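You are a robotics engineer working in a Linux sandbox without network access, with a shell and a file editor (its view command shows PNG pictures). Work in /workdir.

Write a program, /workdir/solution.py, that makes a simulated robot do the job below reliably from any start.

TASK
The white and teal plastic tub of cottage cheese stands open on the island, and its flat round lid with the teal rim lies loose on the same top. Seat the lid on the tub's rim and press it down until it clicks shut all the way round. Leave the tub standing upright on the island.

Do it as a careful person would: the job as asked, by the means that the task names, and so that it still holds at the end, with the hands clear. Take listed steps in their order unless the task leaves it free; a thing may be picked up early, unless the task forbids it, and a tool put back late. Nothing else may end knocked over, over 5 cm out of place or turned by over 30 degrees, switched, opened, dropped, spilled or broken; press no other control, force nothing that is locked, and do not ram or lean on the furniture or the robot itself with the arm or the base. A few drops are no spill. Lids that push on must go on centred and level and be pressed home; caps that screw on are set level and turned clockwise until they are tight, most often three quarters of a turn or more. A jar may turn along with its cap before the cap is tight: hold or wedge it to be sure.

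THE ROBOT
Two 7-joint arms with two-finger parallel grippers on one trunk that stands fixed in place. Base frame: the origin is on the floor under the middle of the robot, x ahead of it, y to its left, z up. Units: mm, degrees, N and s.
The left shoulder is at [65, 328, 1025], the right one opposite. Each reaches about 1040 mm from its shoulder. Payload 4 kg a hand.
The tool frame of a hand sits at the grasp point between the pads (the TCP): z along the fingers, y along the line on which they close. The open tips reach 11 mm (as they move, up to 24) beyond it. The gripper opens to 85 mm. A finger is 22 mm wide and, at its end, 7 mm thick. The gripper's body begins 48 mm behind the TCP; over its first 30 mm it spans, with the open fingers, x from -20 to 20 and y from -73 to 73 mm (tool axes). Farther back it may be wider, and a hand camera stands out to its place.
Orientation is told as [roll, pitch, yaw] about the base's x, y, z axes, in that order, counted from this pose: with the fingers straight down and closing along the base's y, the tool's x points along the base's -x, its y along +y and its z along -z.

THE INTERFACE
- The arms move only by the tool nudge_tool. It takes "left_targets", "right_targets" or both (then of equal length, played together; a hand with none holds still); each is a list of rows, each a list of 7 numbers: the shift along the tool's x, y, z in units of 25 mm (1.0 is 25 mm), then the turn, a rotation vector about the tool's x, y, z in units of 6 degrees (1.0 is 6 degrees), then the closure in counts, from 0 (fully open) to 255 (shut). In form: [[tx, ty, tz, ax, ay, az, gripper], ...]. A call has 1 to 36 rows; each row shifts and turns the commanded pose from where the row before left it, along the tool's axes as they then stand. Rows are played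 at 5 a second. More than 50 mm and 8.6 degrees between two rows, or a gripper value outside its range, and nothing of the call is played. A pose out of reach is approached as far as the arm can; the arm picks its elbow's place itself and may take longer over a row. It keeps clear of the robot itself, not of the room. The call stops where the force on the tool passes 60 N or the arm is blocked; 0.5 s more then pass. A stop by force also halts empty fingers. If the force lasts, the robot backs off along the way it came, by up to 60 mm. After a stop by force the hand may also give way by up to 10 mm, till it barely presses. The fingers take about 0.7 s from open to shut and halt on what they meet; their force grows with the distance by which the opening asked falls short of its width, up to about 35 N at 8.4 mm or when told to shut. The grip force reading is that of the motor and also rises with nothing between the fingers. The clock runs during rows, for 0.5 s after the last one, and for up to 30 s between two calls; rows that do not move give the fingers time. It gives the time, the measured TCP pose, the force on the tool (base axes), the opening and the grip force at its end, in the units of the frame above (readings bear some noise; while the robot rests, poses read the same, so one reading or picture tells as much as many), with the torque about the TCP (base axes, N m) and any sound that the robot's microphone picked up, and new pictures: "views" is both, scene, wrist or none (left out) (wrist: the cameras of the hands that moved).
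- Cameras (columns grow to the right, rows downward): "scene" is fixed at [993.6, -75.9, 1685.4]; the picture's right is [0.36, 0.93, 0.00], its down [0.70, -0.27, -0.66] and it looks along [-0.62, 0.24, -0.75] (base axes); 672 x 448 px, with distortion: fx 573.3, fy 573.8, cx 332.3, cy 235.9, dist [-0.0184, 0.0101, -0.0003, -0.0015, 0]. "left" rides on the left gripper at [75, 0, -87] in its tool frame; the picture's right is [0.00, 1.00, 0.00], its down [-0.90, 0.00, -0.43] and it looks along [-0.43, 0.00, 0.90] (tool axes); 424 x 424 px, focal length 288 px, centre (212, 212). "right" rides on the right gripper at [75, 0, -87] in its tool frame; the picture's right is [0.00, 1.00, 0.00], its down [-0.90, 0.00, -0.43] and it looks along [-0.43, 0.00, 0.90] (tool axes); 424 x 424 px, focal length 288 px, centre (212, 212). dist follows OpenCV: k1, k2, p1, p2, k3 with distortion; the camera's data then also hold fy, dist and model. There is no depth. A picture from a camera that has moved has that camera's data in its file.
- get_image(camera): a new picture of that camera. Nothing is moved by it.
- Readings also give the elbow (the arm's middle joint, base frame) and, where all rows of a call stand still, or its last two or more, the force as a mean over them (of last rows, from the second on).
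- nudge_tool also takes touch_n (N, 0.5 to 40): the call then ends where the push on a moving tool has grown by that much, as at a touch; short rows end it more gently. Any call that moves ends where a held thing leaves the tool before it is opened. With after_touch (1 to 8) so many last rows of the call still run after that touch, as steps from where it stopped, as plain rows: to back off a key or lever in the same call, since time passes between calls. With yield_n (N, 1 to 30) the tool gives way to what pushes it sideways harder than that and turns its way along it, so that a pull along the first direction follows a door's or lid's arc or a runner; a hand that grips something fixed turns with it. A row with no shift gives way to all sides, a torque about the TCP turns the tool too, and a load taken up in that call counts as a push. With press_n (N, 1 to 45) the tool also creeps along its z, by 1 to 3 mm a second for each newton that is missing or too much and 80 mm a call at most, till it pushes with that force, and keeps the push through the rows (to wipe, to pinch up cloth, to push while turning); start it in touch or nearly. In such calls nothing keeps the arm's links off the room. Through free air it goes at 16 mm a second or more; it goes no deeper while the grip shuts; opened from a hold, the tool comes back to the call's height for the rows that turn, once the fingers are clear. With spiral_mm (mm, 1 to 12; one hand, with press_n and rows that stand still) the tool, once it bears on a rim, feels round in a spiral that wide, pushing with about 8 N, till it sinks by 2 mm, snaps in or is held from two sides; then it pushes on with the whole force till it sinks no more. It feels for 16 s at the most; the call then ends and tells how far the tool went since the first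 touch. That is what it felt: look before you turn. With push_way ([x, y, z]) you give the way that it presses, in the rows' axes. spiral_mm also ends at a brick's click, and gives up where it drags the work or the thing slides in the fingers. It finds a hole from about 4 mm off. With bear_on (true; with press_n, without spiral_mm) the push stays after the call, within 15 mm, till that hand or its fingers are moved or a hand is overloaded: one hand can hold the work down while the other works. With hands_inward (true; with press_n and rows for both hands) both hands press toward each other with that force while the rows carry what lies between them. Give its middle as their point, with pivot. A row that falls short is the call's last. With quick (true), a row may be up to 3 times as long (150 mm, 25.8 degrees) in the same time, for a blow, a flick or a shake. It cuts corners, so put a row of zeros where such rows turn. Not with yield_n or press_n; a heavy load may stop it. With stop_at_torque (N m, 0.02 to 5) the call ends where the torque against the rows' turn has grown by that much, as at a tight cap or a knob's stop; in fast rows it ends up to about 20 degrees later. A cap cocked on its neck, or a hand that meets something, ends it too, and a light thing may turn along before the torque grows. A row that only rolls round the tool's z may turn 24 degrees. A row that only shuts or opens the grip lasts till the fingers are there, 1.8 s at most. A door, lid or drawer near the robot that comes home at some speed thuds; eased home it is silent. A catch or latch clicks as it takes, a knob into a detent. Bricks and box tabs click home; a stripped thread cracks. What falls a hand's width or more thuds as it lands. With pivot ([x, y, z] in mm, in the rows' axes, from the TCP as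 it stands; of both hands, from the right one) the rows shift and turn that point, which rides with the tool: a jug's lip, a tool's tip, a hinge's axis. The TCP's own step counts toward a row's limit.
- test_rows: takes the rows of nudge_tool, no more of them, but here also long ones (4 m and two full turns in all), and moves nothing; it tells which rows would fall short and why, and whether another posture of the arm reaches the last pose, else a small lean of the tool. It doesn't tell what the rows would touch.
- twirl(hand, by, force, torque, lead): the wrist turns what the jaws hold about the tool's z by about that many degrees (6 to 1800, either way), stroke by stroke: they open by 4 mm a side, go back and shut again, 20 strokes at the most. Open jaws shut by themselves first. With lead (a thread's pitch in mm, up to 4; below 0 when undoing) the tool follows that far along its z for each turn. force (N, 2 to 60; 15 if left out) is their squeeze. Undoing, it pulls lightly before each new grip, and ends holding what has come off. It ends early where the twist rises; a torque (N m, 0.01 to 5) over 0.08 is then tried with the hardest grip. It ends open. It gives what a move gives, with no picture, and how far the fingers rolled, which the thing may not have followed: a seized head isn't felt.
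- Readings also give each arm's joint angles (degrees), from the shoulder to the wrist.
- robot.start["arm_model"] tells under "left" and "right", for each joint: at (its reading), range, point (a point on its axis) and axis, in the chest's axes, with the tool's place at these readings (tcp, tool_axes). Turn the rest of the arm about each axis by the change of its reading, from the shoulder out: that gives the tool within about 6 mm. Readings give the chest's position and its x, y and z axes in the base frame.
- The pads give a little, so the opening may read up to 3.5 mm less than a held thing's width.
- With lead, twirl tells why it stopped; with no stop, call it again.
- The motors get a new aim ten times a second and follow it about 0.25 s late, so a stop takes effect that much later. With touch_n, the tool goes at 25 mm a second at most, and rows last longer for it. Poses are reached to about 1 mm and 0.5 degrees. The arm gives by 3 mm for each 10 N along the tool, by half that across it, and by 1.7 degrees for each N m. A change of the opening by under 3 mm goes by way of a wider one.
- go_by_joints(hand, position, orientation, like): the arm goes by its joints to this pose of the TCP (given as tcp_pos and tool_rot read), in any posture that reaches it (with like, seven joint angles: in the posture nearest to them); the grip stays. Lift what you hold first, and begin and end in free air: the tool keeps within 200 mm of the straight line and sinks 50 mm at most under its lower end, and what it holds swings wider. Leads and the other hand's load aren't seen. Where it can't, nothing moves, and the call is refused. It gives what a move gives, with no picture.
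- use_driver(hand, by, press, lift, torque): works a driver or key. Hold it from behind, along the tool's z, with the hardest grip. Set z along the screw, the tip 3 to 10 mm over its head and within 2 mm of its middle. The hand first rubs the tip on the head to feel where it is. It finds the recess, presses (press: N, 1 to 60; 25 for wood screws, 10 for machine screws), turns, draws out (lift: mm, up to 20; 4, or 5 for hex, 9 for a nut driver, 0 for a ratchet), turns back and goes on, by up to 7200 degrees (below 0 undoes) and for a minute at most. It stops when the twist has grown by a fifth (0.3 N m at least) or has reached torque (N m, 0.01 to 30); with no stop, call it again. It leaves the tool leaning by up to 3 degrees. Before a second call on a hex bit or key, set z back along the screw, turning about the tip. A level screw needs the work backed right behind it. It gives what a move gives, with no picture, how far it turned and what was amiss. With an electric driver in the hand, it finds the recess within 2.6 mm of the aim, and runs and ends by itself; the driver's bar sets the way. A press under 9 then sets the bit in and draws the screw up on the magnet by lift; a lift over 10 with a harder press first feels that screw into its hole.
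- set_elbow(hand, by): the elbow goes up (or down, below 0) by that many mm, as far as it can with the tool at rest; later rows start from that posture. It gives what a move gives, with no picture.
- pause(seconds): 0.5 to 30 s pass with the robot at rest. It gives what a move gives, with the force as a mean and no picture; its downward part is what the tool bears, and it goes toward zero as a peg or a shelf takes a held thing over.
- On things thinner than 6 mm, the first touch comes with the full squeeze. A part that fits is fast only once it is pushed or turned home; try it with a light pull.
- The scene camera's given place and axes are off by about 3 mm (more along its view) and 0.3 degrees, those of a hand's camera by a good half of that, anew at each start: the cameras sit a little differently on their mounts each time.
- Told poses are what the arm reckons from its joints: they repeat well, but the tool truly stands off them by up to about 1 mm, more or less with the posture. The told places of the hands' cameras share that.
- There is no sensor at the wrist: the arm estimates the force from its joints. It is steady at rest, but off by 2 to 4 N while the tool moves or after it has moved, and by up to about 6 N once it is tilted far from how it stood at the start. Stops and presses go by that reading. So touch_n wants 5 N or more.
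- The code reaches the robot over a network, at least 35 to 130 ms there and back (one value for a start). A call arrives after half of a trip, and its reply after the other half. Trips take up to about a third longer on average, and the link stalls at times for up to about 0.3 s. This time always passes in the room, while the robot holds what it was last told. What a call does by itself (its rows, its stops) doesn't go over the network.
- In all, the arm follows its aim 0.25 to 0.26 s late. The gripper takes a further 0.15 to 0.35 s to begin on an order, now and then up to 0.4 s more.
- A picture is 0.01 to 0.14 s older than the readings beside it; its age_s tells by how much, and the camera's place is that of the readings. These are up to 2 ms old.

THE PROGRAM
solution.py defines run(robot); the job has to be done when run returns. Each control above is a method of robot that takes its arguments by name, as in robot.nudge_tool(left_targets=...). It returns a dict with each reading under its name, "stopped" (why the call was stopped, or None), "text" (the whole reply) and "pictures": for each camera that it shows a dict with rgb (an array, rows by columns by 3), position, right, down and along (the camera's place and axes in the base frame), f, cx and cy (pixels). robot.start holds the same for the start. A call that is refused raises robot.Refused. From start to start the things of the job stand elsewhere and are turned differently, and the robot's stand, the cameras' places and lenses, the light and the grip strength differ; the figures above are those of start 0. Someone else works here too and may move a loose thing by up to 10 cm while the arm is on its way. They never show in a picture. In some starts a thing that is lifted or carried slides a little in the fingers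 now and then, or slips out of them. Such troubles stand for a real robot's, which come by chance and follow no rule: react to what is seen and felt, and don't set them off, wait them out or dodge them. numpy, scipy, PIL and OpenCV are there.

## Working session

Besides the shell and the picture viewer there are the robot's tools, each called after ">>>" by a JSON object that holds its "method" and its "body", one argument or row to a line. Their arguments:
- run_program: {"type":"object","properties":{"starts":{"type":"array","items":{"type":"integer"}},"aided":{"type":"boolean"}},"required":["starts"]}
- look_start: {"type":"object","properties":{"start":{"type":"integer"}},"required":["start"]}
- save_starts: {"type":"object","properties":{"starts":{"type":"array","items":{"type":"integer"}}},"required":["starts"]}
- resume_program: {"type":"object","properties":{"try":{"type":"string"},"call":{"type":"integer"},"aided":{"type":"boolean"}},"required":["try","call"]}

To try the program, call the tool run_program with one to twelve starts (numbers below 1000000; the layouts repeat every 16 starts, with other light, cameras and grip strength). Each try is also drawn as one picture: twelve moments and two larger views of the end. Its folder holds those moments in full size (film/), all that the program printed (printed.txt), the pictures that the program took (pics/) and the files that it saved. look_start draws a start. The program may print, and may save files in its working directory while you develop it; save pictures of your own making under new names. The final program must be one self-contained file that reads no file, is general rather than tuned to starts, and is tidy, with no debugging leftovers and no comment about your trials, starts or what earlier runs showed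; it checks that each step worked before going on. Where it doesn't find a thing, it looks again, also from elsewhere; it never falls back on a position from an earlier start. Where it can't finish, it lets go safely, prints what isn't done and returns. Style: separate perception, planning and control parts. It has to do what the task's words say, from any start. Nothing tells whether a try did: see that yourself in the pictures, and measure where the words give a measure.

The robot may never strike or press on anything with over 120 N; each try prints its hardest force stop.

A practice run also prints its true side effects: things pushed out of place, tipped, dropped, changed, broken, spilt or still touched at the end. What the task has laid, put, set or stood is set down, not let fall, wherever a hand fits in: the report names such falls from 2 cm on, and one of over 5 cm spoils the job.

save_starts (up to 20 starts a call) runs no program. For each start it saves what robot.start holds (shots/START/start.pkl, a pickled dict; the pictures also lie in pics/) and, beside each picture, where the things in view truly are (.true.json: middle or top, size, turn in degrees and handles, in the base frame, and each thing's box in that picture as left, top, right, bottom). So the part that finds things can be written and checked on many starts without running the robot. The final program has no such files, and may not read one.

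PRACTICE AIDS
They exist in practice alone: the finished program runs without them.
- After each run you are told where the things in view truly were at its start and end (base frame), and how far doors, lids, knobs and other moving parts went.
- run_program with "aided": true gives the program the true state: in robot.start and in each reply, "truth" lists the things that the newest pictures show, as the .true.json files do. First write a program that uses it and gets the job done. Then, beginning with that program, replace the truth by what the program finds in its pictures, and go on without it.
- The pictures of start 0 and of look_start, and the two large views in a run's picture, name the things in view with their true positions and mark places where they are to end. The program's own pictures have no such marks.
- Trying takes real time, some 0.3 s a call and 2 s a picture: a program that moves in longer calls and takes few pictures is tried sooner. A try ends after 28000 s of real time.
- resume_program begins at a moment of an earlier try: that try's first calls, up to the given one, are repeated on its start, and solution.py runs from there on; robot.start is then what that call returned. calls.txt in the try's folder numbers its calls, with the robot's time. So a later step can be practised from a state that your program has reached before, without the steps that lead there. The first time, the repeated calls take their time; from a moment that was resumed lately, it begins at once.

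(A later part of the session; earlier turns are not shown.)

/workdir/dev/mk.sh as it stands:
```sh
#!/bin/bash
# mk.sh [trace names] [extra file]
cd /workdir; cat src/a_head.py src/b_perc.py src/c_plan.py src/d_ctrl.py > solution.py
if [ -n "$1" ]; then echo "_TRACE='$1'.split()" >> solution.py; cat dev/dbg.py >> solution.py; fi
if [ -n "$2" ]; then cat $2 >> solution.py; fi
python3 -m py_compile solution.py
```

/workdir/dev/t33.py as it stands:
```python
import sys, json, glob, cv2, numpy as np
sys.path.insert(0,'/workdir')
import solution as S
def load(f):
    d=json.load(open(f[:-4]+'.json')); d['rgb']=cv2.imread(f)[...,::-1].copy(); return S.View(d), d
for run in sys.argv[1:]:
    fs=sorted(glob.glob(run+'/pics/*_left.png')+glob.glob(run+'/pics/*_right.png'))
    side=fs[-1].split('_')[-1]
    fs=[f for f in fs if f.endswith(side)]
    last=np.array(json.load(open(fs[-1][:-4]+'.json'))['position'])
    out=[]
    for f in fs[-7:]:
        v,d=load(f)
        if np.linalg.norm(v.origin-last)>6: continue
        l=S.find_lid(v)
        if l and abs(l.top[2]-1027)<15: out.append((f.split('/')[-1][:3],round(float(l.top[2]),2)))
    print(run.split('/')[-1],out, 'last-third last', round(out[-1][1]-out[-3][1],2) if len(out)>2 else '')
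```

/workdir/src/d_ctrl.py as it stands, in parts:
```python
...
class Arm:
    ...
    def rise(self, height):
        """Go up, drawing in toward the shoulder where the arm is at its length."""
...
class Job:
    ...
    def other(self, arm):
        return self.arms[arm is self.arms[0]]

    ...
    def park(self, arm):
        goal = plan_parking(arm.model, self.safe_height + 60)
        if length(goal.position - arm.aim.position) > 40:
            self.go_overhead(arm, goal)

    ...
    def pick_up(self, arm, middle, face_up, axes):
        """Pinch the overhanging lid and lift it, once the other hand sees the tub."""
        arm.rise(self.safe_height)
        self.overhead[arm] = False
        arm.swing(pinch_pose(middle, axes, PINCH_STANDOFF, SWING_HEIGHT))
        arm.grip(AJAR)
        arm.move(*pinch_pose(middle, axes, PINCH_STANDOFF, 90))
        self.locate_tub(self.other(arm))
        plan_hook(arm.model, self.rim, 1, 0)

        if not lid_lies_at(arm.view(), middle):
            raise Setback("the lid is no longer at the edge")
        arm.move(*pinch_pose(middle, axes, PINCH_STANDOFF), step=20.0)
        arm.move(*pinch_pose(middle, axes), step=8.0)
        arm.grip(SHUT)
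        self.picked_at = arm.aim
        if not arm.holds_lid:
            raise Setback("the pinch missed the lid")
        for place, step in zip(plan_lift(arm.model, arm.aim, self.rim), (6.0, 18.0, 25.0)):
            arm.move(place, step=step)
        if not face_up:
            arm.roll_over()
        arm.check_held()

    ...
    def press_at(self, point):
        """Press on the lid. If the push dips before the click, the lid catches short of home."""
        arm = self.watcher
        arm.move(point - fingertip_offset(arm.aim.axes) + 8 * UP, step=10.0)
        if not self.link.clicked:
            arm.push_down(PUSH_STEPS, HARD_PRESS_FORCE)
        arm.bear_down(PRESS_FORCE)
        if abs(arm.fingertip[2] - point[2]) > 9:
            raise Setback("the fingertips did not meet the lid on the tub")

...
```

>>> {"method": "run_program", "body": {
  "starts": [840168,320833,878010,797810,74373,262228,81561,867853,222129,76584,702553,341207]
}}

```text
start 840168: the program ran to its end; ended at 224 s after 131 calls; force stops 0; side effects: none; picture: runs/120_start840168/film.png
truly, at the start (base frame, mm): dairy tub middle [701.0, -67.0, 969.0], turned 176.0 degrees; lid middle [410.0, 50.0, 919.0], turned -90.0 degrees
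truly, at the end (base frame, mm): dairy tub middle [701.0, -67.0, 969.0], turned 176.0 degrees; lid middle [701.0, -67.0, 1022.0], turned -147.0 degrees
The lid is shut all round and the tub stands on the island.

start 320833: the program ran to its end; ended at 153 s after 96 calls; force stops 0; side effects: none; picture: runs/120_start320833/film.png
truly, at the start (base frame, mm): dairy tub middle [498.0, 257.0, 969.0], turned -131.0 degrees; lid middle [679.0, -99.0, 919.0], turned -45.0 degrees
truly, at the end (base frame, mm): dairy tub middle [498.0, 257.0, 969.0], turned -131.0 degrees; lid middle [498.0, 257.0, 1023.0], turned -37.0 degrees
truly, parts that move: island cupboard right door turns from 0 (shut) to 95 (open) degrees: 0 at the start, 0 to 0 on the way, 0 at the end
The lid is shut all round and the tub stands on the island.

start 878010: the program ran to its end; ended at 175 s after 107 calls; force stops 0; side effects: none; picture: runs/120_start878010/film.png
truly, at the start (base frame, mm): dairy tub middle [452.0, 398.0, 969.0], turned -171.0 degrees; lid middle [679.0, -99.0, 919.0], turned -45.0 degrees
truly, at the end (base frame, mm): dairy tub middle [452.0, 398.0, 969.0], turned -171.0 degrees; lid middle [452.0, 398.0, 1022.0], turned -29.0 degrees
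truly, parts that move: island cupboard right door turns from 0 (shut) to 95 (open) degrees: 0 at the start, 0 to 0 on the way, 0 at the end
The lid is shut all round and the tub stands on the island.

start 797810: the program ran to its end; ended at 169 s after 109 calls; force stops 0; side effects: none; picture: runs/120_start797810/film.png
truly, at the start (base frame, mm): dairy tub middle [479.0, 175.0, 969.0], turned 15.0 degrees; lid middle [643.0, -64.0, 919.0], turned -45.0 degrees
truly, at the end (base frame, mm): dairy tub middle [479.0, 173.0, 969.0], turned 15.0 degrees; lid middle [479.0, 173.0, 1022.0], turned -22.0 degrees
truly, parts that move: island cupboard right door turns from 0 (shut) to 95 (open) degrees: 0 at the start, 0 to 0 on the way, 0 at the end
The lid is shut all round and the tub stands on the island.

start 74373: the program ran to its end; ended at 172 s after 109 calls; force stops 0; side effects: none; picture: runs/120_start74373/film.png
truly, at the start (base frame, mm): dairy tub middle [637.0, 131.0, 969.0], turned -118.0 degrees; lid middle [714.0, -134.0, 919.0], turned -45.0 degrees
truly, at the end (base frame, mm): dairy tub middle [637.0, 131.0, 969.0], turned -118.0 degrees; lid middle [637.0, 131.0, 1022.0], turned -52.0 degrees
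truly, parts that move: island cupboard right door turns from 0 (shut) to 95 (open) degrees: 0 at the start, 0 to 0 on the way, 0 at the end
The lid is shut all round and the tub stands on the island.

start 262228: the program ran to its end; ended at 174 s after 112 calls; force stops 0; side effects: none; picture: runs/120_start262228/film.png
truly, at the start (base frame, mm): dairy tub middle [774.0, 223.0, 969.0], turned -83.0 degrees; lid middle [679.0, -169.0, 919.0], turned -45.0 degrees
truly, at the end (base frame, mm): dairy tub middle [775.0, 223.0, 969.0], turned -83.0 degrees; lid middle [775.0, 223.0, 1022.0], turned -53.0 degrees; large paddle board middle [1008.0, 556.0, 922.0], turned -99.0 degrees
truly, parts that move: island cupboard right door turns from 0 (shut) to 95 (open) degrees: 0 at the start, 0 to 0 on the way, 0 at the end
The lid is shut all round and the tub stands on the island.

start 81561: the program ran to its end; ended at 169 s after 103 calls; force stops 0; side effects: none; picture: runs/120_start81561/film.png
truly, at the start (base frame, mm): dairy tub middle [778.0, -21.0, 969.0], turned 123.0 degrees; lid middle [679.0, -99.0, 919.0], turned -45.0 degrees
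truly, at the end (base frame, mm): dairy tub middle [778.0, -21.0, 969.0], turned 123.0 degrees; lid middle [778.0, -21.0, 1022.0], turned -66.0 degrees
truly, parts that move: island cupboard right door turns from 0 (shut) to 95 (open) degrees: 0 at the start, 0 to 0 on the way, 0 at the end
The lid is shut all round and the tub stands on the island.

start 867853: the program ran to its end; ended at 137 s after 87 calls; force stops 0; side effects: none; picture: runs/120_start867853/film.png
truly, at the start (base frame, mm): dairy tub middle [691.0, 120.0, 969.0], turned -14.0 degrees; lid middle [643.0, -134.0, 919.0], turned -45.0 degrees
truly, at the end (base frame, mm): dairy tub middle [691.0, 119.0, 969.0], turned -14.0 degrees; lid middle [691.0, 119.0, 1022.0], turned -57.0 degrees
truly, parts that move: island cupboard right door turns from 0 (shut) to 95 (open) degrees: 0 at the start, 0 to 0 on the way, 0 at the end
The lid is shut all round and the tub stands on the island.

start 222129: the program ran to its end; ended at 156 s after 96 calls; force stops 0; side effects: none; picture: runs/120_start222129/film.png
truly, at the start (base frame, mm): dairy tub middle [498.0, 257.0, 969.0], turned -131.0 degrees; lid middle [679.0, -99.0, 919.0], turned -45.0 degrees
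truly, at the end (base frame, mm): dairy tub middle [498.0, 257.0, 969.0], turned -131.0 degrees; lid middle [498.0, 257.0, 1022.0], turned -45.0 degrees
truly, parts that move: island cupboard right door turns from 0 (shut) to 95 (open) degrees: 0 at the start, 0 to 0 on the way, 0 at the end
The lid is shut all round and the tub stands on the island.

start 76584: the program ran to its end; ended at 228 s after 134 calls; force stops 0; side effects: none; picture: runs/120_start76584/film.png
truly, at the start (base frame, mm): dairy tub middle [701.0, -67.0, 969.0], turned 176.0 degrees; lid middle [410.0, 50.0, 919.0], turned -90.0 degrees
truly, at the end (base frame, mm): dairy tub middle [700.0, -68.0, 969.0], turned 177.0 degrees; lid middle [700.0, -68.0, 1022.0], turned -138.0 degrees
The lid is shut all round and the tub stands on the island.

start 702553: the program ran to its end; ended at 168 s after 108 calls; force stops 0; side effects: none; picture: runs/120_start702553/film.png
truly, at the start (base frame, mm): dairy tub middle [778.0, -21.0, 969.0], turned 123.0 degrees; lid middle [679.0, -99.0, 919.0], turned -45.0 degrees
truly, at the end (base frame, mm): dairy tub middle [778.0, -21.0, 969.0], turned 123.0 degrees; lid middle [778.0, -21.0, 1022.0], turned -67.0 degrees
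truly, parts that move: island cupboard right door turns from 0 (shut) to 95 (open) degrees: 0 at the start, 0 to 0 on the way, 0 at the end
The lid is shut all round and the tub stands on the island.

start 341207: the program ran to its end; ended at 156 s after 99 calls; force stops 0; side effects: none; picture: runs/120_start341207/film.png
truly, at the start (base frame, mm): dairy tub middle [737.0, 262.0, 969.0], turned -162.0 degrees; lid middle [714.0, -134.0, 919.0], turned -45.0 degrees
truly, at the end (base frame, mm): dairy tub middle [737.0, 262.0, 969.0], turned -162.0 degrees; lid middle [737.0, 262.0, 1022.0], turned -49.0 degrees
truly, parts that move: island cupboard right door turns from 0 (shut) to 95 (open) degrees: 0 at the start, 0 to 0 on the way, 0 at the end
The lid is shut all round and the tub stands on the island.
```

>>> {"method": "run_program", "body": {
  "starts": [715525,631106,808960,544579,293615,990220,448510,429899,6157,637306,761876,524214]
}}

```text
start 715525: the program ran to its end; ended at 172 s after 111 calls; force stops 0; side effects: none; picture: runs/121_start715525/film.png
truly, at the start (base frame, mm): dairy tub middle [637.0, 131.0, 969.0], turned -118.0 degrees; lid middle [714.0, -134.0, 919.0], turned -45.0 degrees
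truly, at the end (base frame, mm): dairy tub middle [637.0, 131.0, 969.0], turned -118.0 degrees; lid middle [637.0, 131.0, 1022.0], turned -51.0 degrees
truly, parts that move: island cupboard right door turns from 0 (shut) to 95 (open) degrees: 0 at the start, 0 to 0 on the way, 0 at the end
The lid is shut all round and the tub stands on the island.

start 631106: the program ran to its end; ended at 158 s after 95 calls; force stops 0; side effects: none; picture: runs/121_start631106/film.png
truly, at the start (base frame, mm): dairy tub middle [479.0, 175.0, 969.0], turned 15.0 degrees; lid middle [643.0, -64.0, 919.0], turned -45.0 degrees
truly, at the end (base frame, mm): dairy tub middle [479.0, 174.0, 969.0], turned 15.0 degrees; lid middle [479.0, 174.0, 1022.0], turned -22.0 degrees
truly, parts that move: island cupboard right door turns from 0 (shut) to 95 (open) degrees: 0 at the start, 0 to 0 on the way, 0 at the end
The lid is shut all round and the tub stands on the island.

start 808960: the program ran to its end; ended at 163 s after 98 calls; force stops 0; side effects: none; picture: runs/121_start808960/film.png
truly, at the start (base frame, mm): dairy tub middle [709.0, 247.0, 969.0], turned 84.0 degrees; lid middle [643.0, -64.0, 919.0], turned -45.0 degrees
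truly, at the end (base frame, mm): dairy tub middle [709.0, 247.0, 969.0], turned 84.0 degrees; lid middle [709.0, 247.0, 1022.0], turned -49.0 degrees
truly, parts that move: island cupboard right door turns from 0 (shut) to 95 (open) degrees: 0 at the start, 0 to 0 on the way, 0 at the end
The lid is shut all round and the tub stands on the island.

start 544579: the program ran to its end; ended at 156 s after 101 calls; force stops 0; side effects: none; picture: runs/121_start544579/film.png
truly, at the start (base frame, mm): dairy tub middle [545.0, 59.0, 969.0], turned -99.0 degrees; lid middle [679.0, -99.0, 919.0], turned -45.0 degrees
truly, at the end (base frame, mm): dairy tub middle [545.0, 58.0, 969.0], turned -99.0 degrees; lid middle [545.0, 58.0, 1022.0], turned -31.0 degrees
truly, parts that move: island cupboard right door turns from 0 (shut) to 95 (open) degrees: 0 at the start, 0 to 0 on the way, 0 at the end
The lid is shut all round and the tub stands on the island.

start 293615: the program ran to its end; ended at 182 s after 110 calls; force stops 0; side effects: none; picture: runs/121_start293615/film.png
truly, at the start (base frame, mm): dairy tub middle [769.0, 249.0, 969.0], turned 175.0 degrees; lid middle [714.0, -134.0, 919.0], turned -45.0 degrees
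truly, at the end (base frame, mm): dairy tub middle [770.0, 249.0, 969.0], turned 175.0 degrees; lid middle [770.0, 249.0, 1022.0], turned -49.0 degrees
truly, parts that move: island cupboard right door turns from 0 (shut) to 95 (open) degrees: 0 at the start, 0 to 0 on the way, 0 at the end
The lid is shut all round and the tub stands on the island.

start 990220: the program ran to its end; ended at 161 s after 100 calls; force stops 0; side effects: none; picture: runs/121_start990220/film.png
truly, at the start (base frame, mm): dairy tub middle [696.0, 302.0, 969.0], turned 74.0 degrees; lid middle [643.0, -63.0, 919.0], turned -45.0 degrees
truly, at the end (base frame, mm): dairy tub middle [696.0, 301.0, 969.0], turned 74.0 degrees; lid middle [696.0, 301.0, 1022.0], turned -47.0 degrees
truly, parts that move: island cupboard right door turns from 0 (shut) to 95 (open) degrees: 0 at the start, 0 to 0 on the way, 0 at the end
The lid is shut all round and the tub stands on the island.

start 448510: the program ran to its end; ended at 182 s after 109 calls; force stops 0; side effects: none; picture: runs/121_start448510/film.png
truly, at the start (base frame, mm): dairy tub middle [804.0, 260.0, 969.0], turned -49.0 degrees; lid middle [643.0, -63.0, 919.0], turned -45.0 degrees
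truly, at the end (base frame, mm): dairy tub middle [804.0, 260.0, 969.0], turned -49.0 degrees; lid middle [804.0, 260.0, 1022.0], turned -54.0 degrees
truly, parts that move: island cupboard right door turns from 0 (shut) to 95 (open) degrees: 0 at the start, 0 to 0 on the way, 0 at the end
The lid is shut all round and the tub stands on the island.

start 429899: the program ran to its end; ended at 152 s after 97 calls; force stops 0; side effects: none; picture: runs/121_start429899/film.png
truly, at the start (base frame, mm): dairy tub middle [593.0, 104.0, 969.0], turned -79.0 degrees; lid middle [644.0, -134.0, 919.0], turned -45.0 degrees
truly, at the end (base frame, mm): dairy tub middle [593.0, 104.0, 969.0], turned -79.0 degrees; lid middle [593.0, 104.0, 1022.0], turned -41.0 degrees
truly, parts that move: island cupboard right door turns from 0 (shut) to 95 (open) degrees: 0 at the start, 0 to 0 on the way, 0 at the end
The lid is shut all round and the tub stands on the island.

start 6157: the program ran to its end; ended at 157 s after 101 calls; force stops 0; side effects: none; picture: runs/121_start6157/film.png
truly, at the start (base frame, mm): dairy tub middle [691.0, 120.0, 969.0], turned -14.0 degrees; lid middle [644.0, -134.0, 919.0], turned -45.0 degrees
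truly, at the end (base frame, mm): dairy tub middle [691.0, 120.0, 969.0], turned -14.0 degrees; lid middle [691.0, 120.0, 1022.0], turned -54.0 degrees
truly, parts that move: island cupboard right door turns from 0 (shut) to 95 (open) degrees: 0 at the start, 0 to 0 on the way, 0 at the end
The lid is shut all round and the tub stands on the island.

start 637306: the program ran to its end; ended at 177 s after 106 calls; force stops 0; side effects: none; picture: runs/121_start637306/film.png
truly, at the start (base frame, mm): dairy tub middle [452.0, 398.0, 969.0], turned -171.0 degrees; lid middle [679.0, -99.0, 919.0], turned -45.0 degrees
truly, at the end (base frame, mm): dairy tub middle [452.0, 398.0, 969.0], turned -171.0 degrees; lid middle [452.0, 398.0, 1022.0], turned -31.0 degrees
truly, parts that move: island cupboard right door turns from 0 (shut) to 95 (open) degrees: 0 at the start, 0 to 0 on the way, 0 at the end
The lid is shut all round and the tub stands on the island.

start 761876: the program ran to its end; ended at 174 s after 106 calls; force stops 0; side effects: none; picture: runs/121_start761876/film.png
truly, at the start (base frame, mm): dairy tub middle [774.0, 223.0, 969.0], turned -83.0 degrees; lid middle [679.0, -169.0, 919.0], turned -45.0 degrees
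truly, at the end (base frame, mm): dairy tub middle [775.0, 223.0, 969.0], turned -82.0 degrees; lid middle [775.0, 223.0, 1022.0], turned -51.0 degrees; large paddle board middle [1008.0, 556.0, 922.0], turned -99.0 degrees
truly, parts that move: island cupboard right door turns from 0 (shut) to 95 (open) degrees: 0 at the start, 0 to 0 on the way, 0 at the end
The lid is shut all round and the tub stands on the island.

start 524214: the program ran to its end; ended at 151 s after 97 calls; force stops 0; side effects: none; picture: runs/121_start524214/film.png
truly, at the start (base frame, mm): dairy tub middle [544.0, 95.0, 969.0], turned -35.0 degrees; lid middle [679.0, -170.0, 919.0], turned -45.0 degrees
truly, at the end (base frame, mm): dairy tub middle [544.0, 94.0, 969.0], turned -35.0 degrees; lid middle [544.0, 94.0, 1022.0], turned -28.0 degrees
truly, parts that move: island cupboard right door turns from 0 (shut) to 95 (open) degrees: 0 at the start, 0 to 0 on the way, 0 at the end
The lid is shut all round and the tub stands on the island.
```

```bash
cd /workdir; md5sum solution.py dev/solution_v8.py; python3 dev/t33.py runs/120_* runs/121_*; for r in 120_start320833 120_start222129 118_start841748; do echo $r; tail -32 runs/$r/calls.txt | awk '{printf "%s:%s:%s ", $1,$2,substr($4,1,3)}'; echo; done
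```

```text
225fc1d5f27d361e25f3eeb65becebe3  solution.py
225fc1d5f27d361e25f3eeb65becebe3  dev/solution_v8.py
120_start222129 [('072', 1034.41), ('084', 1030.73), ('096', 1029.57), ('118', 1029.7)] last-third last -1.03
120_start262228 [('089', 1030.15), ('102', 1028.42), ('114', 1027.4), ('137', 1027.54)] last-third last -0.88
120_start320833 [('072', 1032.57), ('083', 1023.41), ('096', 1023.56), ('118', 1023.47)] last-third last 0.06
120_start341207 [('071', 1032.91), ('085', 1031.05), ('098', 1029.94), ('120', 1030.08)] last-third last -0.97
120_start702553 [('088', 1025.45), ('109', 1024.87), ('132', 1024.99)] last-third last -0.46
120_start74373 [('085', 1030.13), ('099', 1030.09), ('111', 1027.27), ('133', 1027.38)] last-third last -2.71
120_start76584 [('116', 1028.85), ('130', 1029.35), ('141', 1028.35), ('163', 1028.28)] last-third last -1.07
120_start797810 [('085', 1031.95), ('099', 1029.66), ('111', 1028.58), ('133', 1028.63)] last-third last -1.03
120_start81561 [('084', 1026.5), ('104', 1025.05), ('126', 1024.93)] last-third last -1.57
120_start840168 [('113', 1027.34), ('126', 1027.44), ('137', 1024.09), ('159', 1023.82)] last-third last -3.62
120_start867853 [('060', 1038.51), ('071', 1030.68), ('084', 1029.33), ('106', 1029.59)] last-third last -1.09
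120_start878010 [('083', 1028.17), ('097', 1025.63), ('110', 1024.33), ('132', 1024.61)] last-third last -1.02
121_start293615 [('087', 1030.69), ('100', 1029.75), ('113', 1027.44), ('135', 1027.8)] last-third last -1.95
121_start429899 [('068', 1024.55), ('084', 1023.1), ('097', 1022.2), ('119', 1022.07)] last-third last -1.03
121_start448510 [('086', 1026.04), ('099', 1026.11), ('111', 1023.14), ('134', 1022.85)] last-third last -3.26
121_start524214 [('069', 1028.37), ('083', 1026.8), ('095', 1025.5), ('117', 1025.47)] last-third last -1.33
121_start544579 [('074', 1027.4), ('088', 1025.68), ('101', 1024.51), ('123', 1024.69)] last-third last -0.99
121_start6157 [('073', 1028.27), ('089', 1026.92), ('101', 1025.84), ('123', 1025.89)] last-third last -1.03
121_start631106 [('068', 1027.53), ('082', 1025.71), ('095', 1024.48), ('117', 1024.56)] last-third last -1.15
121_start637306 [('084', 1026.01), ('097', 1024.29), ('109', 1022.73), ('131', 1022.81)] last-third last -1.48
121_start715525 [('084', 1025.29), ('101', 1024.25), ('113', 1022.87), ('135', 1023.01)] last-third last -1.24
121_start761876 [('082', 1026.56), ('095', 1025.06), ('108', 1023.91), ('130', 1023.85)] last-third last -1.21
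121_start808960 [('075', 1032.21), ('085', 1024.61), ('098', 1023.42), ('120', 1023.69)] last-third last -0.92
121_start990220 [('078', 1035.31), ('088', 1025.94), ('100', 1022.54), ('123', 1022.65)] last-third last -3.29
120_start320833
65:105.9:nud 66:106.7:nud 67:106.7:get 68:109.5:nud 69:111.1:nud 70:111.1:get 71:112.1:nud 72:116.6:nud 73:118.8:nud 74:120.5:nud 75:121.7:nud 76:124.2:nud 77:124.3:get 78:127.1:nud 79:128.9:nud 80:129.0:get 81:130.2:nud 82:132.4:nud 83:133.8:nud 84:135.1:nud 85:137.3:nud 86:138.7:nud 87:140.0:nud 88:142.2:nud 89:143.5:nud 90:144.9:nud 91:147.0:nud 92:148.4:nud 93:149.2:nud 94:150.3:nud 95:152.9:nud 96:152.9:get 
120_start222129
65:107.8:nud 66:108.5:nud 67:108.5:get 68:111.3:nud 69:112.8:nud 70:112.9:get 71:113.9:nud 72:118.4:nud 73:120.6:nud 74:122.3:nud 75:123.5:nud 76:126.2:nud 77:126.2:get 78:128.8:nud 79:131.1:nud 80:131.1:get 81:132.3:nud 82:134.4:nud 83:136.5:nud 84:137.9:nud 85:140.0:nud 86:141.3:nud 87:142.7:nud 88:144.8:nud 89:146.1:nud 90:147.5:nud 91:149.6:nud 92:151.0:nud 93:151.7:nud 94:152.8:nud 95:155.6:nud 96:155.6:get 
118_start841748
66:106.4:nud 67:109.2:nud 68:109.2:get 69:111.8:nud 70:113.6:nud 71:113.7:get 72:114.7:nud 73:119.1:nud 74:121.3:nud 75:123.0:nud 76:124.2:nud 77:126.8:nud 78:126.9:get 79:129.9:nud 80:131.5:nud 81:131.6:get 82:132.8:nud 83:134.9:nud 84:136.3:nud 85:137.7:nud 86:139.9:nud 87:141.2:nud 88:142.6:nud 89:144.8:nud 90:146.2:nud 91:147.6:nud 92:149.8:nud 93:151.1:nud 94:152.1:nud 95:153.3:nud 96:156.0:nud 97:156.1:get 
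```

View /workdir/runs/120_start320833/film.png

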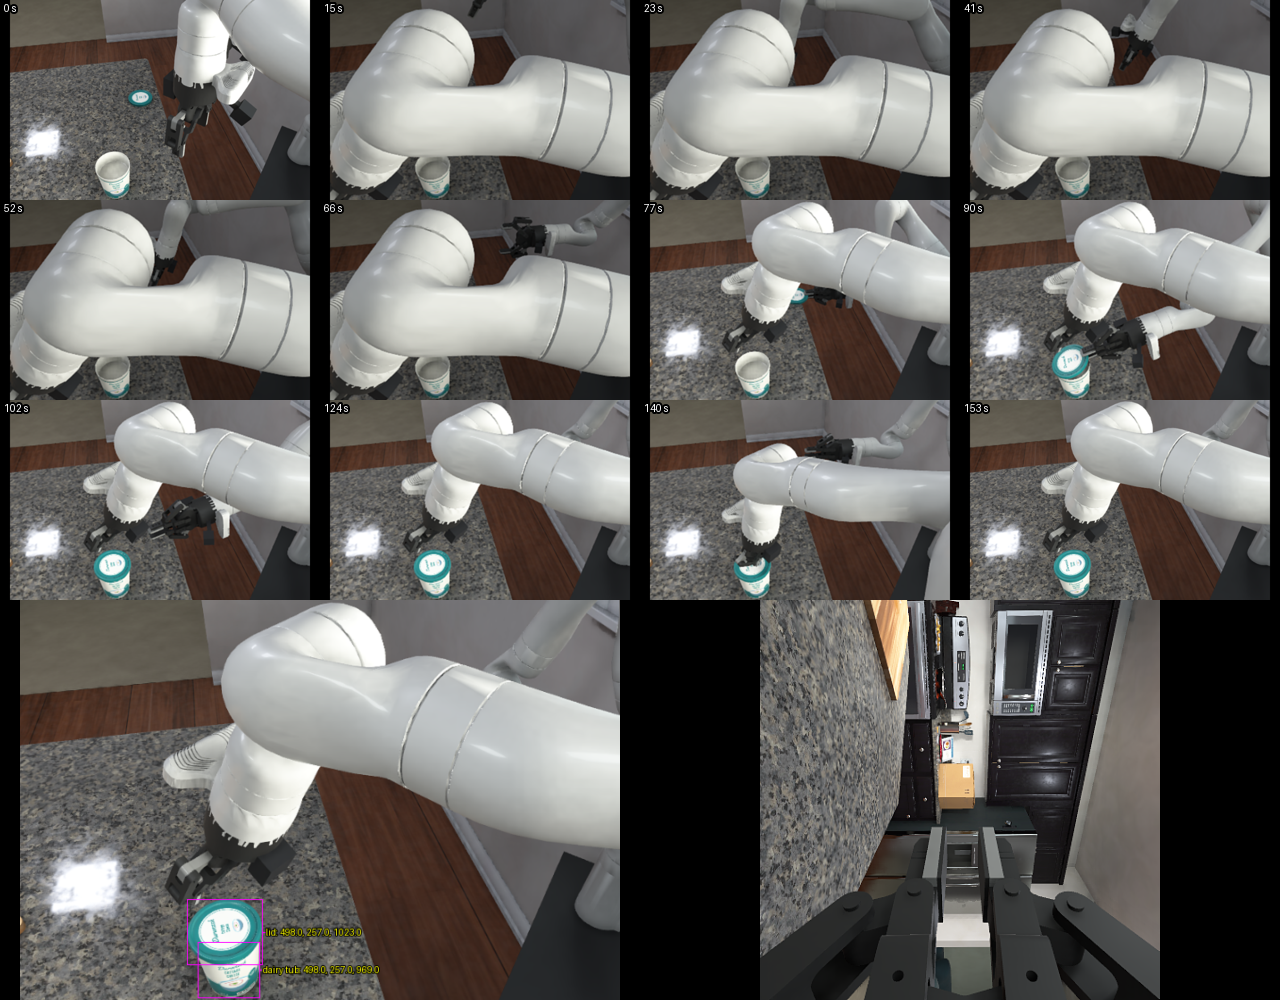

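```bash
cd /workdir; for d in $(ls runs | sort -t_ -k1,1n | awk -F_ '$1>=70 && $1<=113'); do n=$(wc -l < runs/$d/calls.txt); if grep -q "def resumed" runs/$d/solution.py 2>/dev/null; then echo "== $d calls $n"; head -c 900 runs/$d/printed.txt | cut -c1-150 | head -12; fi; done | head -260
```

```text
== 081_start258686 calls 106
start [ 802.7  257.2 1036.1] [-2.1, 0.3, 0.0]
   heard snap 175.0 {'press_n': 16}
pressed [ 803.1  256.8 1028. ] [-3.9, 0.7, 14.4] [-3.1, 0.42, 9.52]
off 176.7 ([804.0, 260.0, 1023.0], 0, [1019.0, 1028.0]) ([804.0, 259.0, 969.0], 0) [1.1, 1.4, -1.3] [ 802.4  257.  1059.2] True
== 082_start258686 calls 118
start [ 802.7  257.2 1036.1] [-2.1, 0.3, 0.0]
   heard snap 175.0 {'press_n': 16}
pressed [ 803.1  256.8 1028. ] [-3.9, 0.7, 14.4] [-3.1, 0.42, 9.52]
off 176.7 ([804.0, 260.0, 1023.0], 0, [1019.0, 1028.0]) ([804.0, 259.0, 969.0], 0) [1.1, 1.4, -1.3] [ 802.4  257.  1059.2] True
under 180.6 ([805.0, 255.0, 1023.0], 0, [1019.0, 1028.0]) ([805.0, 255.0, 969.0], 0) [-0.4, 2.6, 2.4] [797.6 321.7 984.5] True
pry 182.2 ([805.0, 255.0, 1023.0], 0, [1019.0, 1028.0]) ([805.0, 254.0, 969.0], 0) [-0.5, 1.0, 0.7] [797.2 317.5 992.7] True
pry 183.8 ([806.0, 253.0, 1024.0], 1, [1018.0, 1030.0]) ([805.0, 253.0, 969.0], 1) [-0.9, 2.4, -0.2] [ 797.7  314.4 1001.7] True
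pry 185.4 ([805.0, 248.0, 1025.0], 3, [1016.0, 1034.0]) ([805.0, 251.0, 970.0], 3) [-1.8, 2.5, -0.6] [ 796.7  310.  1010.8] True
pry 187.1 ([806.0, 245.0, 1026.0], 5, [1015.0, 1036.0]) ([805.0, 250.0, 971.0], 5) [-2.0, 3.6, 0.0] [ 797.   306
== 083_start258686 calls 106
start [ 802.4  257.3 1036.7] [-1.3, 2.3, 1.5]
   heard snap 174.7 {'press_n': 20}
pressed [ 802.8  256.7 1026.7] [-4.6, 0.9, 17.4] [-3.49, 0.32, 11.52]
off 176.6 ([804.0, 259.0, 1022.0], 0, [1017.0, 1027.0]) ([804.0, 259.0, 969.0], 0) [-0.9, 2.0, -0.7] [ 802.1  257.4 1059.4] True
== 084_start258686 calls 106
start [ 802.7  257.2 1036.1] [-2.1, 0.3, 0.0]
   heard snap 175.0 {'press_n': 24}
pressed [ 803.2  256.8 1027.8] [-5.3, 1.1, 21.6] [-4.04, 0.67, 13.59]
off 176.8 ([804.0, 260.0, 1023.0], 0, [1019.0, 1028.0]) ([804.0, 259.0, 969.0], 0) [1.8, 1.2, -1.6] [ 802.3  257.1 1060. ] True
== 085_start258686 calls 106
start [ 802.7  257.2 1036.1] [-2.1, 0.3, 0.0]
   heard snap 175.0 {'press_n': 34}
pressed [ 803.3  256.8 1027.7] [-7.2, 1.9, 29.0] [-4.89, 0.97, 16.41]
off 177.0 ([804.0, 260.0, 1023.0], 0, [1019.0, 1028.0]) ([804.0, 259.0, 969.0], 0) [1.2, 2.0, -1.4] [ 802.6  257.2 1061.5] True
== 086_start258686 calls 107
start [ 802.9  257.2 1032.1] [-0.6, -0.1, 1.4]
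moved [ 803.   257.3 1028.2] [-0.1, 0.8, 4.7] False
   heard snap 179.4 {'press_n': 24}
pressed [ 803.2  256.7 1026.4] [-4.9, 1.5, 23.3] [-3.83, 1.36, 18.33]
off 181.9 ([804.0, 259.0, 1022.0], 0, [1017.0, 1027.0]) ([804.0, 259.0, 969.0], 0) [-0.7, 0.9, 0.0] [ 802.4  257.2 1058.7] True
== 087_start258686 calls 107
start [ 802.4  257.8 1036.4] [-2.1, 0.3, 0.1]
   heard snap 174.0 {}
moved [ 802.7  256.2 1026.7] [-4.3, 0.0, 18.6] True
pressed [ 802.9  256.2 1026.6] [-7.1, 0.8, 23.8] [-6.56, 0.39, 22.44]
off 177.9 ([804.0, 259.0, 1022.0], 0, [1017.0, 1027.0]) ([804.0, 259.0, 969.0], 0) [-0.1, 1.0, -0.5] [ 802.3  257.3 1055.8] True
== 088_start258686 calls 106
start [ 802.5  257.2 1043.9] [-1.3, 1.1, 1.2]
   heard snap 174.8 {'press_n': 24}
pressed [ 802.6  256.4 1026.7] [-6.9, 0.9, 20.0] [-3.75, 0.3, 10.68]
off 176.6 ([804.0, 259.0, 1022.0], 0, [1017.0, 1027.0]) ([804.0, 259.0, 969.0], 0) [-0.1, 1.8, -1.4] [ 802.2  257.6 1060.7] True
== 089_start258686 calls 107
start [ 802.7  257.2 1036.1] [-2.1, 0.3, 0.0]
   heard snap 175.0 {}
moved [ 803.   256.6 1026.7] [-3.2, 0.6, 17.4] True
pressed [ 803.2  256.6 1026.6] [-4.5, 1.4, 23.4] [-4.98, 1.26, 22.29]
off 178.9 ([804.0, 259.0, 1022.0], 0, [1017.0, 1027.0]) ([804.0, 259.0, 969.0], 0) [-0.1, 0.9, 0.1] [ 802.2  257.8 1055. ] True
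== 090_start258686 calls 107
start [ 802.7  257.2 1036.1] [-2.1, 0.3, 0.0]
   heard snap 174.6 {}
moved [ 803.   256.6 1026.7] [-3.1, 0.4, 17.2] True
pressed [ 803.2  256.5 1026.6] [-5.3, 0.9, 23.4] [-5.25, 0.79, 22.2]
off 178.5 ([804.0, 259.0, 1022.0], 0, [1017.0, 1027.0]) ([804.0, 259.0, 969.0], 0) [-1.9, 0.4, -1.2] [ 802.   257.6 1055.3] True
== 091_start258686 calls 107
start [ 802.7  257.2 1036.1] [-2.1, 0.3, 0.0]
   heard snap 175.4 {}
moved [ 803.1  256.7 1026.7] [-2.8, -0.1, 17.4] True
pressed [ 803.2  256.6 1026.6] [-4.6, 1.7, 24.5] [-4.33, 1.51, 22.31]
off 179.3 ([804.0, 259.0, 1022.0], 0, [1017.0, 1027.0]) ([804.0, 259.0, 969.0], 0) [0.6, 0.4, 0.2] [ 802.3  257.2 1054.3] True
== 092_start258686 calls 107
start [ 802.7  257.2 1036.1] [-2.1, 0.3, 0.0]
   heard snap 176.4 {}
moved [ 803.2  256.6 1026.7] [-7.1, 2.0, 18.8] True
pressed [ 803.4  256.6 1026.6] [-7.1, 2.4, 23.7] [-7.12, 2.4, 22.65]
off 180.3 ([804.0, 259.0, 1022.0], 0, [1017.0, 1027.0]) ([804.0, 259.0, 969.0], 0) [1.0, 0.8, 0.0] [ 802.5  257.1 1056.5] True
== 093_start258686 calls 107
start [ 802.4  257.3 1036.7] [-1.3, 2.3, 1.5]
moved [ 802.9  257.  1028. ] [-2.4, -0.2, 8.3] False
   heard snap 176.0 {'press_n': 24}
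pressed [ 802.8  256.6 1026.4] [-5.1, 1.1, 22.5] [-4.75, 0.96, 18.64]
off 177.8 ([804.0, 259.0, 1022.0], 0, [1017.0, 1027.0]) ([804.0, 259.0, 969.0], 0) [0.5, 0.8, -0.8] [ 802.3  257.2 1056.6] True
== 094_start258686 calls 109
start [ 802.7  257.2 1036.1] [-2.1, 0.3, 0.0] False
down 10 [ 803.   257.1 1028.3] [-0.2, 0.0, 1.6] False
down -6 [ 802.4  257.2 1032.3] [0.7, 2.0, -1.1] False
down 8 [ 802.6  257.3 1028. ] [-1.0, 1.0, 4.8] False
   heard snap 180.2 {}
down -8 [ 803.1  257.6 1032.1] [0.3, 0.9, 1.1] True
off 181.6 ([803.0, 260.0, 1023.0], 0, [1019.0, 1028.0]) ([804.0, 259.0, 969.0], 0) [-1.4, 1.2, -0.6] [ 803.4  257.5 1064.1] True
== 095_start258686 calls 107
   heard snap 177.2 {'touch_n': 38.0}
   push from 1036.1 to 1026.6 force [-2.9  2.8 21.2] clicked True lean 25
[ 802.2  257.5 1055.9] [{'name': 'lid', 'centre': [804.0, 259.0, 1022.0], 'size': [98.0, 98.0, 10.0], 'yaw': -52.0, 'tilt': 0, 'foot_top_z': [1017.0, 
== 097_start258686 calls 85
hooked lid ahead 3.6 left -0.3 z 1032.0 tilt 11 [1018.0, 1047.0] | tub ([804.0, 260.0, 969.0], 0) | tip ahead -25.6 z 1040.4 gap 9.2 F [-3.4 -0.1  2.3
loose lid ahead 3.6 left -0.3 z 1031.0 tilt 13 [1015.0, 1048.0] | tub ([804.0, 260.0, 969.0], 0) | tip ahead -25.7 z 1043.5 gap 14.3 F [-3.6 -0.8  5.4
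out 4 lid ahead 2.2 left -0.5 z 1032.0 tilt 12 [1017.0, 1047.0] | tub ([803.0, 258.0, 970.0], 2) | tip ahead -27.0 z 1042.7 gap 14.3 F [-2.2  0.3  4.6
out 8 lid ahead 0.0 left 0.0 z 1033.0 tilt 9 [1020.0, 1046.0] | tub ([801.0, 257.0, 971.0], 4) | tip ahead -28.9 z 1042.5 gap 14.3 F [-2.1  0.2  3.4] 
out 12 lid ahead -1.4 left -0.1 z 1034.0 tilt 7 [1023.0, 1046.0] | tub ([799.0, 256.0, 972.0], 6) | tip ahead -30.6 z 1042.0 gap 14.3 F [-1.9  0.8  3.
   >> TUB MOVED [799.0, 256.0, 972.0] [804. 259. 969.] 99.8
out 16 lid ahead 144.6 left 17.5 z 937.0 tilt 159 [912.0
== 098_start258686 calls 144
d 4 gap 9.2 tip 4.6 [(15.2, -0.3, -0.6), (14.1, 0.1, -0.4), (12.9, 0.4, -0.5), (12.4, 1.4, 1.2), (11.9, 2.4, 3.0), (11.8, 3.8, 3.6)]
d 9 gap 9.2 tip 9.0 [(23.5, 0.9, -0.1), (21.7, 0.6, 0.4), (20.0, 0.4, 0.7), (18.8, 0.7, 0.5), (18.1, 1.5, 3.0), (18.1, 3.0, 3.4)]
d 13 gap 9.2 tip 12.7 [(22.4, -0.2, 0.3), (20.9, -0.2, 0.6), (19.8, 0.2, 0.7), (18.9, 0.8, 1.6), (18.8, 2.2, 3.7), (18.8, 3.7, 4.7)]
d 16 gap 9.2 tip 15.6 [(23.5, 0.8, 0.1), (21.4, 0.2, 0.8), (19.9, 0.2, 1.4), (19.0, 0.8, 1.4), (19.0, 2.3, 3.5), (18.9, 3.7, 4.5)]
d 19 gap 9.2 tip 19.5 [(23.4, 0.2, 0.7), (21.7, 0.0, 1.5), (20.3, 0.1, 0.6), (19.1, 0.4, 0.5), (18.9, 1.7, 3.5), (18.9, 3.2, 4.5)]
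d 22 gap 9.2 tip 21.8 [(22.2, -0.5, 0.7), (20.6, -0.6, 0.7), (19.6, -0.1, 1.4), (18.9, 0.7, 4.4), (18.9, 2.2, 5.0), (18.9, 3.7, 6.1)]
d 25 gap 9.2 tip 25.0 [(22.9, 0.0, -0.4), (21.6, 0.2, -1.0), (20.4, 0.5, -0.3), (19.1, 0.7, 0.1), (19.0, 2.1
== 099_start258686 calls 81
hooked lid ahead 3.6 left -0.3 z 1032.0 tilt 11 [1018.0, 1047.0] | tub ([804.0, 260.0, 969.0], 0) | tip ahead -25.7 z 1040.4 gap 9.2 F [-3.4 -0.1  2.3
loose lid ahead 3.6 left -0.3 z 1031.0 tilt 13 [1015.0, 1048.0] | tub ([804.0, 260.0, 969.0], 0) | tip ahead -25.7 z 1043.3 gap 14.3 F [-3.4 -0.3  4.8
rose 4.1 lid ahead 3.6 left -0.3 z 1032.0 tilt 15 [1015.0, 1050.0] | tub ([804.0, 260.0, 969.0], 0) | tip ahead -25.5 z 1045.8 gap 14.8 F [-2.4 -0.6  
out 4 lid ahead 3.6 left -0.3 z 1032.0 tilt 14 [1015.0, 1049.0] | tub ([804.0, 260.0, 969.0], 0) | tip ahead -29.3 z 1045.3 gap 14.8 F [-2.4 -0.3  1. 
out 8 lid ahead 3.6 left -0.3 z 1032.0 tilt 14 [1015.0, 1048.0] | tub ([804.0, 260.0, 969.0], 0) | tip ahead -33.0 z 1045.2 gap 14.8 F [-2.   0.1  0.3
out 12 lid ahead 2.8 left 0.3 z 1032.0 tilt 14 [1015.0, 1049.0] | tub ([804.0, 260.0, 969.0], 0) | tip ahead -37
== 100_start258686 calls 97
shift [-30.1 -14.2  -0. ] way in tool axes [-0.7  0.5 -0.6] z axis [ 0.6 -0.1 -0.8] tip offset [25.6 13.2 29.3]
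as seen [-25.6 -13.2  -0. ]
above lid along -33.3 left 1.2 z 1.0 tilt (12, [1008.0, 1040.0]) | tub ([804.0, 259.0, 969.0], 0) | tip along -112.1 left 4.1 z 36.5 F [-1.6 -0.4  1.3
down lid along -33.3 left 1.2 z 1.0 tilt (12, [1008.0, 1040.0]) | tub ([804.0, 259.0, 969.0], 0) | tip along -112.1 left 4.3 z 17.1 F [-1.9  0.7  0.1]
down lid along -33.3 left 1.2 z 1.0 tilt (12, [1008.0, 1040.0]) | tub ([804.0, 259.0, 969.0], 0) | tip along -112.2 left 4.5 z 7.2 F [-1.   1.9  0.2] 
down lid along -33.3 left 1.2 z 1.0 tilt (12, [1008.0, 1040.0]) | tub ([804.0, 259.0, 969.0], 0) | tip along -112.1 left 4.6 z -2.4 F [-1.7  1.1  0.8]
down lid along -33.3 left 1.2 z 1.0 tilt (12, [1008.0, 1040.0]) | tub ([804.0, 259.0, 969.0], 0) | tip along -112.1 left 4.9 z -11.2 F [
== 101_start258686 calls 88
as seen [-25.9 -13.2  -0. ]
above lid along -33.3 left 1.0 z 1.0 tilt (12, [1008.0, 1040.0]) | tub ([804.0, 259.0, 969.0], 0) | tip along -36.3 left 4.4 z 36.3 F [-0.7  1.4 -0.7]
True
touch lid along -33.3 left 1.0 z 1.0 tilt (11, [1008.0, 1040.0]) | tub ([804.0, 259.0, 969.0], 0) | tip along -30.2 left 4.5 z 15.5 F [-2.6  1.2  2.5]
bear lid along -33.3 left 1.0 z 1.0 tilt (11, [1008.0, 1040.0]) | tub ([804.0, 259.0, 969.0], 0) | tip along -30.6 left 4.8 z 15.0 F [0.4 0.9 7.3] Non
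drag lid along -31.5 left 0.1 z 1.0 tilt (10, [1010.0, 1039.0]) | tub ([803.0, 259.0, 969.0], 0) | tip along -28.3 left 4.3 z 15.3 F [3.5 3.  7.8] Non
drag lid along -27.5 left -0.8 z 2.0 tilt (9, [1012.0, 1039.0]) | tub ([802.0, 259.0, 969.0], 1) | tip along -24.0 left 3.9 z 16.0 F [2.8 3.3 7.8] Non
drag lid along -23.0 left -0.8 z 5.0 tilt (4, [1020.0, 1036.0]) | tub ([801.0, 258.0, 970.0], 2) | 
== 109_start443099 calls 97
start 138.9 [ 595.5  102.8 1036. ] [0.5, -1.5, 1.7] False
[ 0.2 -0.1 -1. ] {'stopped': None}
   heard snap 143.3 {'touch_n': 38.0}
pushed 143.3 [ 595.4  102.3 1026.4] [-5.6, 3.4, 35.2] True
t: 143.3
left_tcp_pos: [598.9, 100.6, 1052.5]
left_tool_rot: [-0.4, 16.2, 156.7]
left_wrist_force: [-5.6, 3.4, 35.2]
left_ft_torque: [0.27, 0.43, 0.05]
left_finger_gap: 0.0
left_grip_force: 20.9
left_joint angles: [8.3, 29.2, -25.5, 71.8, 15.5, 65.8, -10.4]
== 110_start443099 calls 120
start 138.9 [ 595.5  102.8 1036. ] [0.5, -1.5, 1.7] False
[ 0.2 -0.1 -1. ] {'stopped': None}
near 140.1 [ 595.3  102.4 1029.8] [-0.5, -1.4, 1.7] False
0 141.0 [ 595.3  102.3 1030.1] [-0.2, -1.5, 1.8] False
1 142.0 [ 595.4  102.5 1028.9] [-0.6, -1.7, 1.9] False
2 143.0 [ 595.4  102.5 1029. ] [-0.6, -1.6, 1.9] False
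3 143.9 [ 595.3  102.2 1028.1] [-0.4, -1.3, 2.2] False
4 144.9 [ 595.3  102.2 1028.1] [-0.3, -1.3, 2.7] False
5 145.9 [ 594.7  102.6 1028.2] [0.2, -1.3, 3.7] False
6 146.8 [ 594.7  102.6 1028.1] [0.0, -1.6, 4.3] False
7 147.8 [ 594.7  102.6 1028. ] [0.1, -1.4, 5.7] False
8 148.8 [ 594.7  102.6 1028. ] [0.2, -1.2, 5.8] False
== 111_start443099 calls 97
start 138.9 [ 595.5  102.8 1036. ] [0.5, -1.5, 1.7] False
[ 0.2 -0.1 -1. ] {'stopped': None}
   heard snap 142.2 {}
near 142.2 [ 594.5  102.4 1028. ] [-1.0, 0.0, 11.3] True
0 143.2 [ 594.5  102.4 1028. ] [-1.1, -0.1, 11.4] True
off 145.0 ([593.0, 103.0, 1023.0], 0, [1019.0, 1028.0]) ([593.0, 104.0, 969.0], 0) [0.3, -0.5, -0.1] [ 594.7  102.5 1076.9] True
== 112_start443099 calls 104
start 138.9 [ 595.5  102.8 1036. ] [0.5, -1.5, 1.7] False
[ 0.2 -0.1 -1. ] {'stopped': None}
0 0.25 6.0 1027.85
1 0.25 6.0 1028.06
   heard snap 167.0 {}
2 0.25 4.5 1027.96
UNLOADING
off 168.8 ([593.0, 104.0, 1023.0], 0, [1019.0, 1028.0]) ([593.0, 104.0, 969.0], 0) [0.9, -0.9, 0.8] [ 591.   104.1 1095.7] True
== 113_start443099 calls 101
start 138.9 [ 595.5  102.8 1036. ] [0.5, -1.5, 1.7] False
[ 0.2 -0.1 -1. ] {'stopped': None}
0 4.0 7.0 1027.86
   heard snap 145.1 {}
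1 4.0 5.6 1027.86
UNLOADING
off 146.8 ([593.0, 104.0, 1023.0], 0, [1019.0, 1028.0]) ([593.0, 104.0, 969.0], 0) [0.4, -1.5, -0.4] [ 594.8  102.8 1112.7] True
```

```bash
cd /workdir; for f in dev/ex.sh dev/ex2.sh dev/ex3.sh; do echo "== $f"; cat $f | cut -c1-200; done; diff <(grep -n -A14 "def press_at" dev/solution_v6.py) <(grep -n -A14 "def press_at" dev/solution_v5.py) | head -50
```

```text
== dev/ex.sh
#!/bin/bash
cd /workdir; (cat dev/resume.py dev/x30.py; echo "GAP=8;FORCE=24;DOWN=0;STEP=2.5;WAIT=0;TOPPLE=0"; echo "$1") > /tmp/x.py; dev/mk.sh " " /tmp/x.py
== dev/ex2.sh
#!/bin/bash
cd /workdir; (cat dev/resume.py dev/x31.py; echo "$1") > /tmp/x.py; dev/mk.sh " " /tmp/x.py
== dev/ex3.sh
#!/bin/bash
# ex3.sh "python body of EXP"
cd /workdir; cat dev/resume.py dev/x40.py > dev/tmp_extra.py
printf 'def EXP(job,arm,st,rep):\n%s\n' "$1" >> dev/tmp_extra.py; dev/mk.sh " " dev/tmp_extra.py
1,15c1,15
< 1223:    def press_at(self, point):
< 1224-        """Press on the lid in one push from just above it, so that it goes right home."""
< 1225-        arm = self.watcher
< 1226-        arm.move(point - fingertip_offset(arm.aim.axes) + 8 * UP, step=10.0)
< 1227-        arm.bear_down(PRESS_FORCE)
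< 1228-        if abs(arm.fingertip[2] - point[2]) > 9:
< 1229-            raise Setback("the fingertips did not meet the lid on the tub")
< 1230-
< 1231-    def nudge_to_middle(self, shift):
< 1232-        """Push a lid that lies off the middle by its edge, which rises as it comes in."""
< 1233-        arm, way = self.watcher, shift / length(shift)
< 1234-        end = nudge_end(arm.aim.axes, self.rim, way)
< 1235-        start = end - (length(shift) + 9) * (way + 0.35 * UP)
< 1236-        arm.move(at_height(start, arm.aim.position[2]), step=20.0)
< 1237-        arm.move_exactly(start, step=8.0)
---
> 1220:    def press_at(self, point):
> 1221-        """Press on the lid in one push from just above it, so that it goes right home."""
> 1222-        arm = self.watcher
> 1223-        arm.move(point - fingertip_offset(arm.aim.axes) + 8 * UP, step=10.0)
> 1224-        arm.bear_down(PRESS_FORCE)
> 1225-        if abs(arm.fingertip[2] - point[2]) > 9:
> 1226-            raise Setback("the fingertips did not meet the lid on the tub")
> 1227-
> 1228-    def nudge_to_middle(self, shift):
> 1229-        """Push a lid that lies off the middle by its edge, which rises as it comes in."""
> 1230-        arm, way = self.watcher, shift / length(shift)
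> 1231-        end = nudge_end(arm.aim.axes, self.rim, way)
> 1232-        start = end - (length(shift) + 9) * (way + 0.35 * UP)
> 1233-        arm.move(at_height(start, arm.aim.position[2]), step=20.0)
> 1234-        arm.move_exactly(start, step=8.0)
```

```bash
cd /workdir; python3 - <<'EOF'
p='src/d_ctrl.py'; s=open(p).read()
a='''"""Press on the lid. If the push dips before the click, the lid catches short of home."""'''
assert a in s
s=s.replace(a,'''"""Press on the lid, with one steadily growing push if it has yet to click."""''')
a='''        """Pinch the overhanging lid and lift it, once the other hand sees the tub."""
        arm.rise(self.safe_height)
'''
assert a in s
s=s.replace(a,'''        """Pinch the overhanging lid and lift it, once the other hand sees the tub."""
        self.park(self.other(arm))
        arm.rise(self.safe_height)
''')
open(p,'w').write(s)
EOF
dev/mk.sh; cp solution.py dev/solution_v9.py; md5sum solution.py; awk 'length>100' solution.py; diff dev/solution_v8.py solution.py
python3 - <<'EOF'
import ast,re,collections
src=open('/workdir/solution.py').read(); t=ast.parse(src)
uses=collections.Counter()
for n in ast.walk(t):
    if isinstance(n,ast.Name) and isinstance(n.ctx,ast.Load): uses[n.id]+=1
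    if isinstance(n,ast.Attribute) and isinstance(n.ctx,ast.Load): uses[n.attr]+=1
defs=[n.name for n in ast.walk(t) if isinstance(n,(ast.FunctionDef,ast.ClassDef))]
defs+=[x.id for n in t.body if isinstance(n,ast.Assign) for g in n.targets for x in ast.walk(g) if isinstance(x,ast.Name)]
print('unused:',[d for d in defs if not uses[d] and d not in('run','__init__')])
print('suspect words:',re.findall(r'.*\b(?:truth|open\(|pickle|trial |debug|TODO|earlier|imwrite|sleep)\b.*',src))
print([l.strip() for l in src.splitlines() if 'print(' in l])
EOF
```

```text
9d46fa33211ff43722b98b12c85db0d4  solution.py
1186a1187
>         self.park(self.other(arm))
1311c1312
<         """Press on the lid. If the push dips before the click, the lid catches short of home."""
---
>         """Press on the lid, with one steadily growing push if it has yet to click."""
unused: []
suspect words: []
['print("The lid is shut all round and the tub stands on the island.")', 'print(f"Setback: {setback}.")', 'print("Not done: the lid clicked, but could not be confirmed shut all round.")', 'print("Not done: the lid is not shut on the tub.")', 'print("The lid could not be laid down safely and is still in the hand.")']
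```

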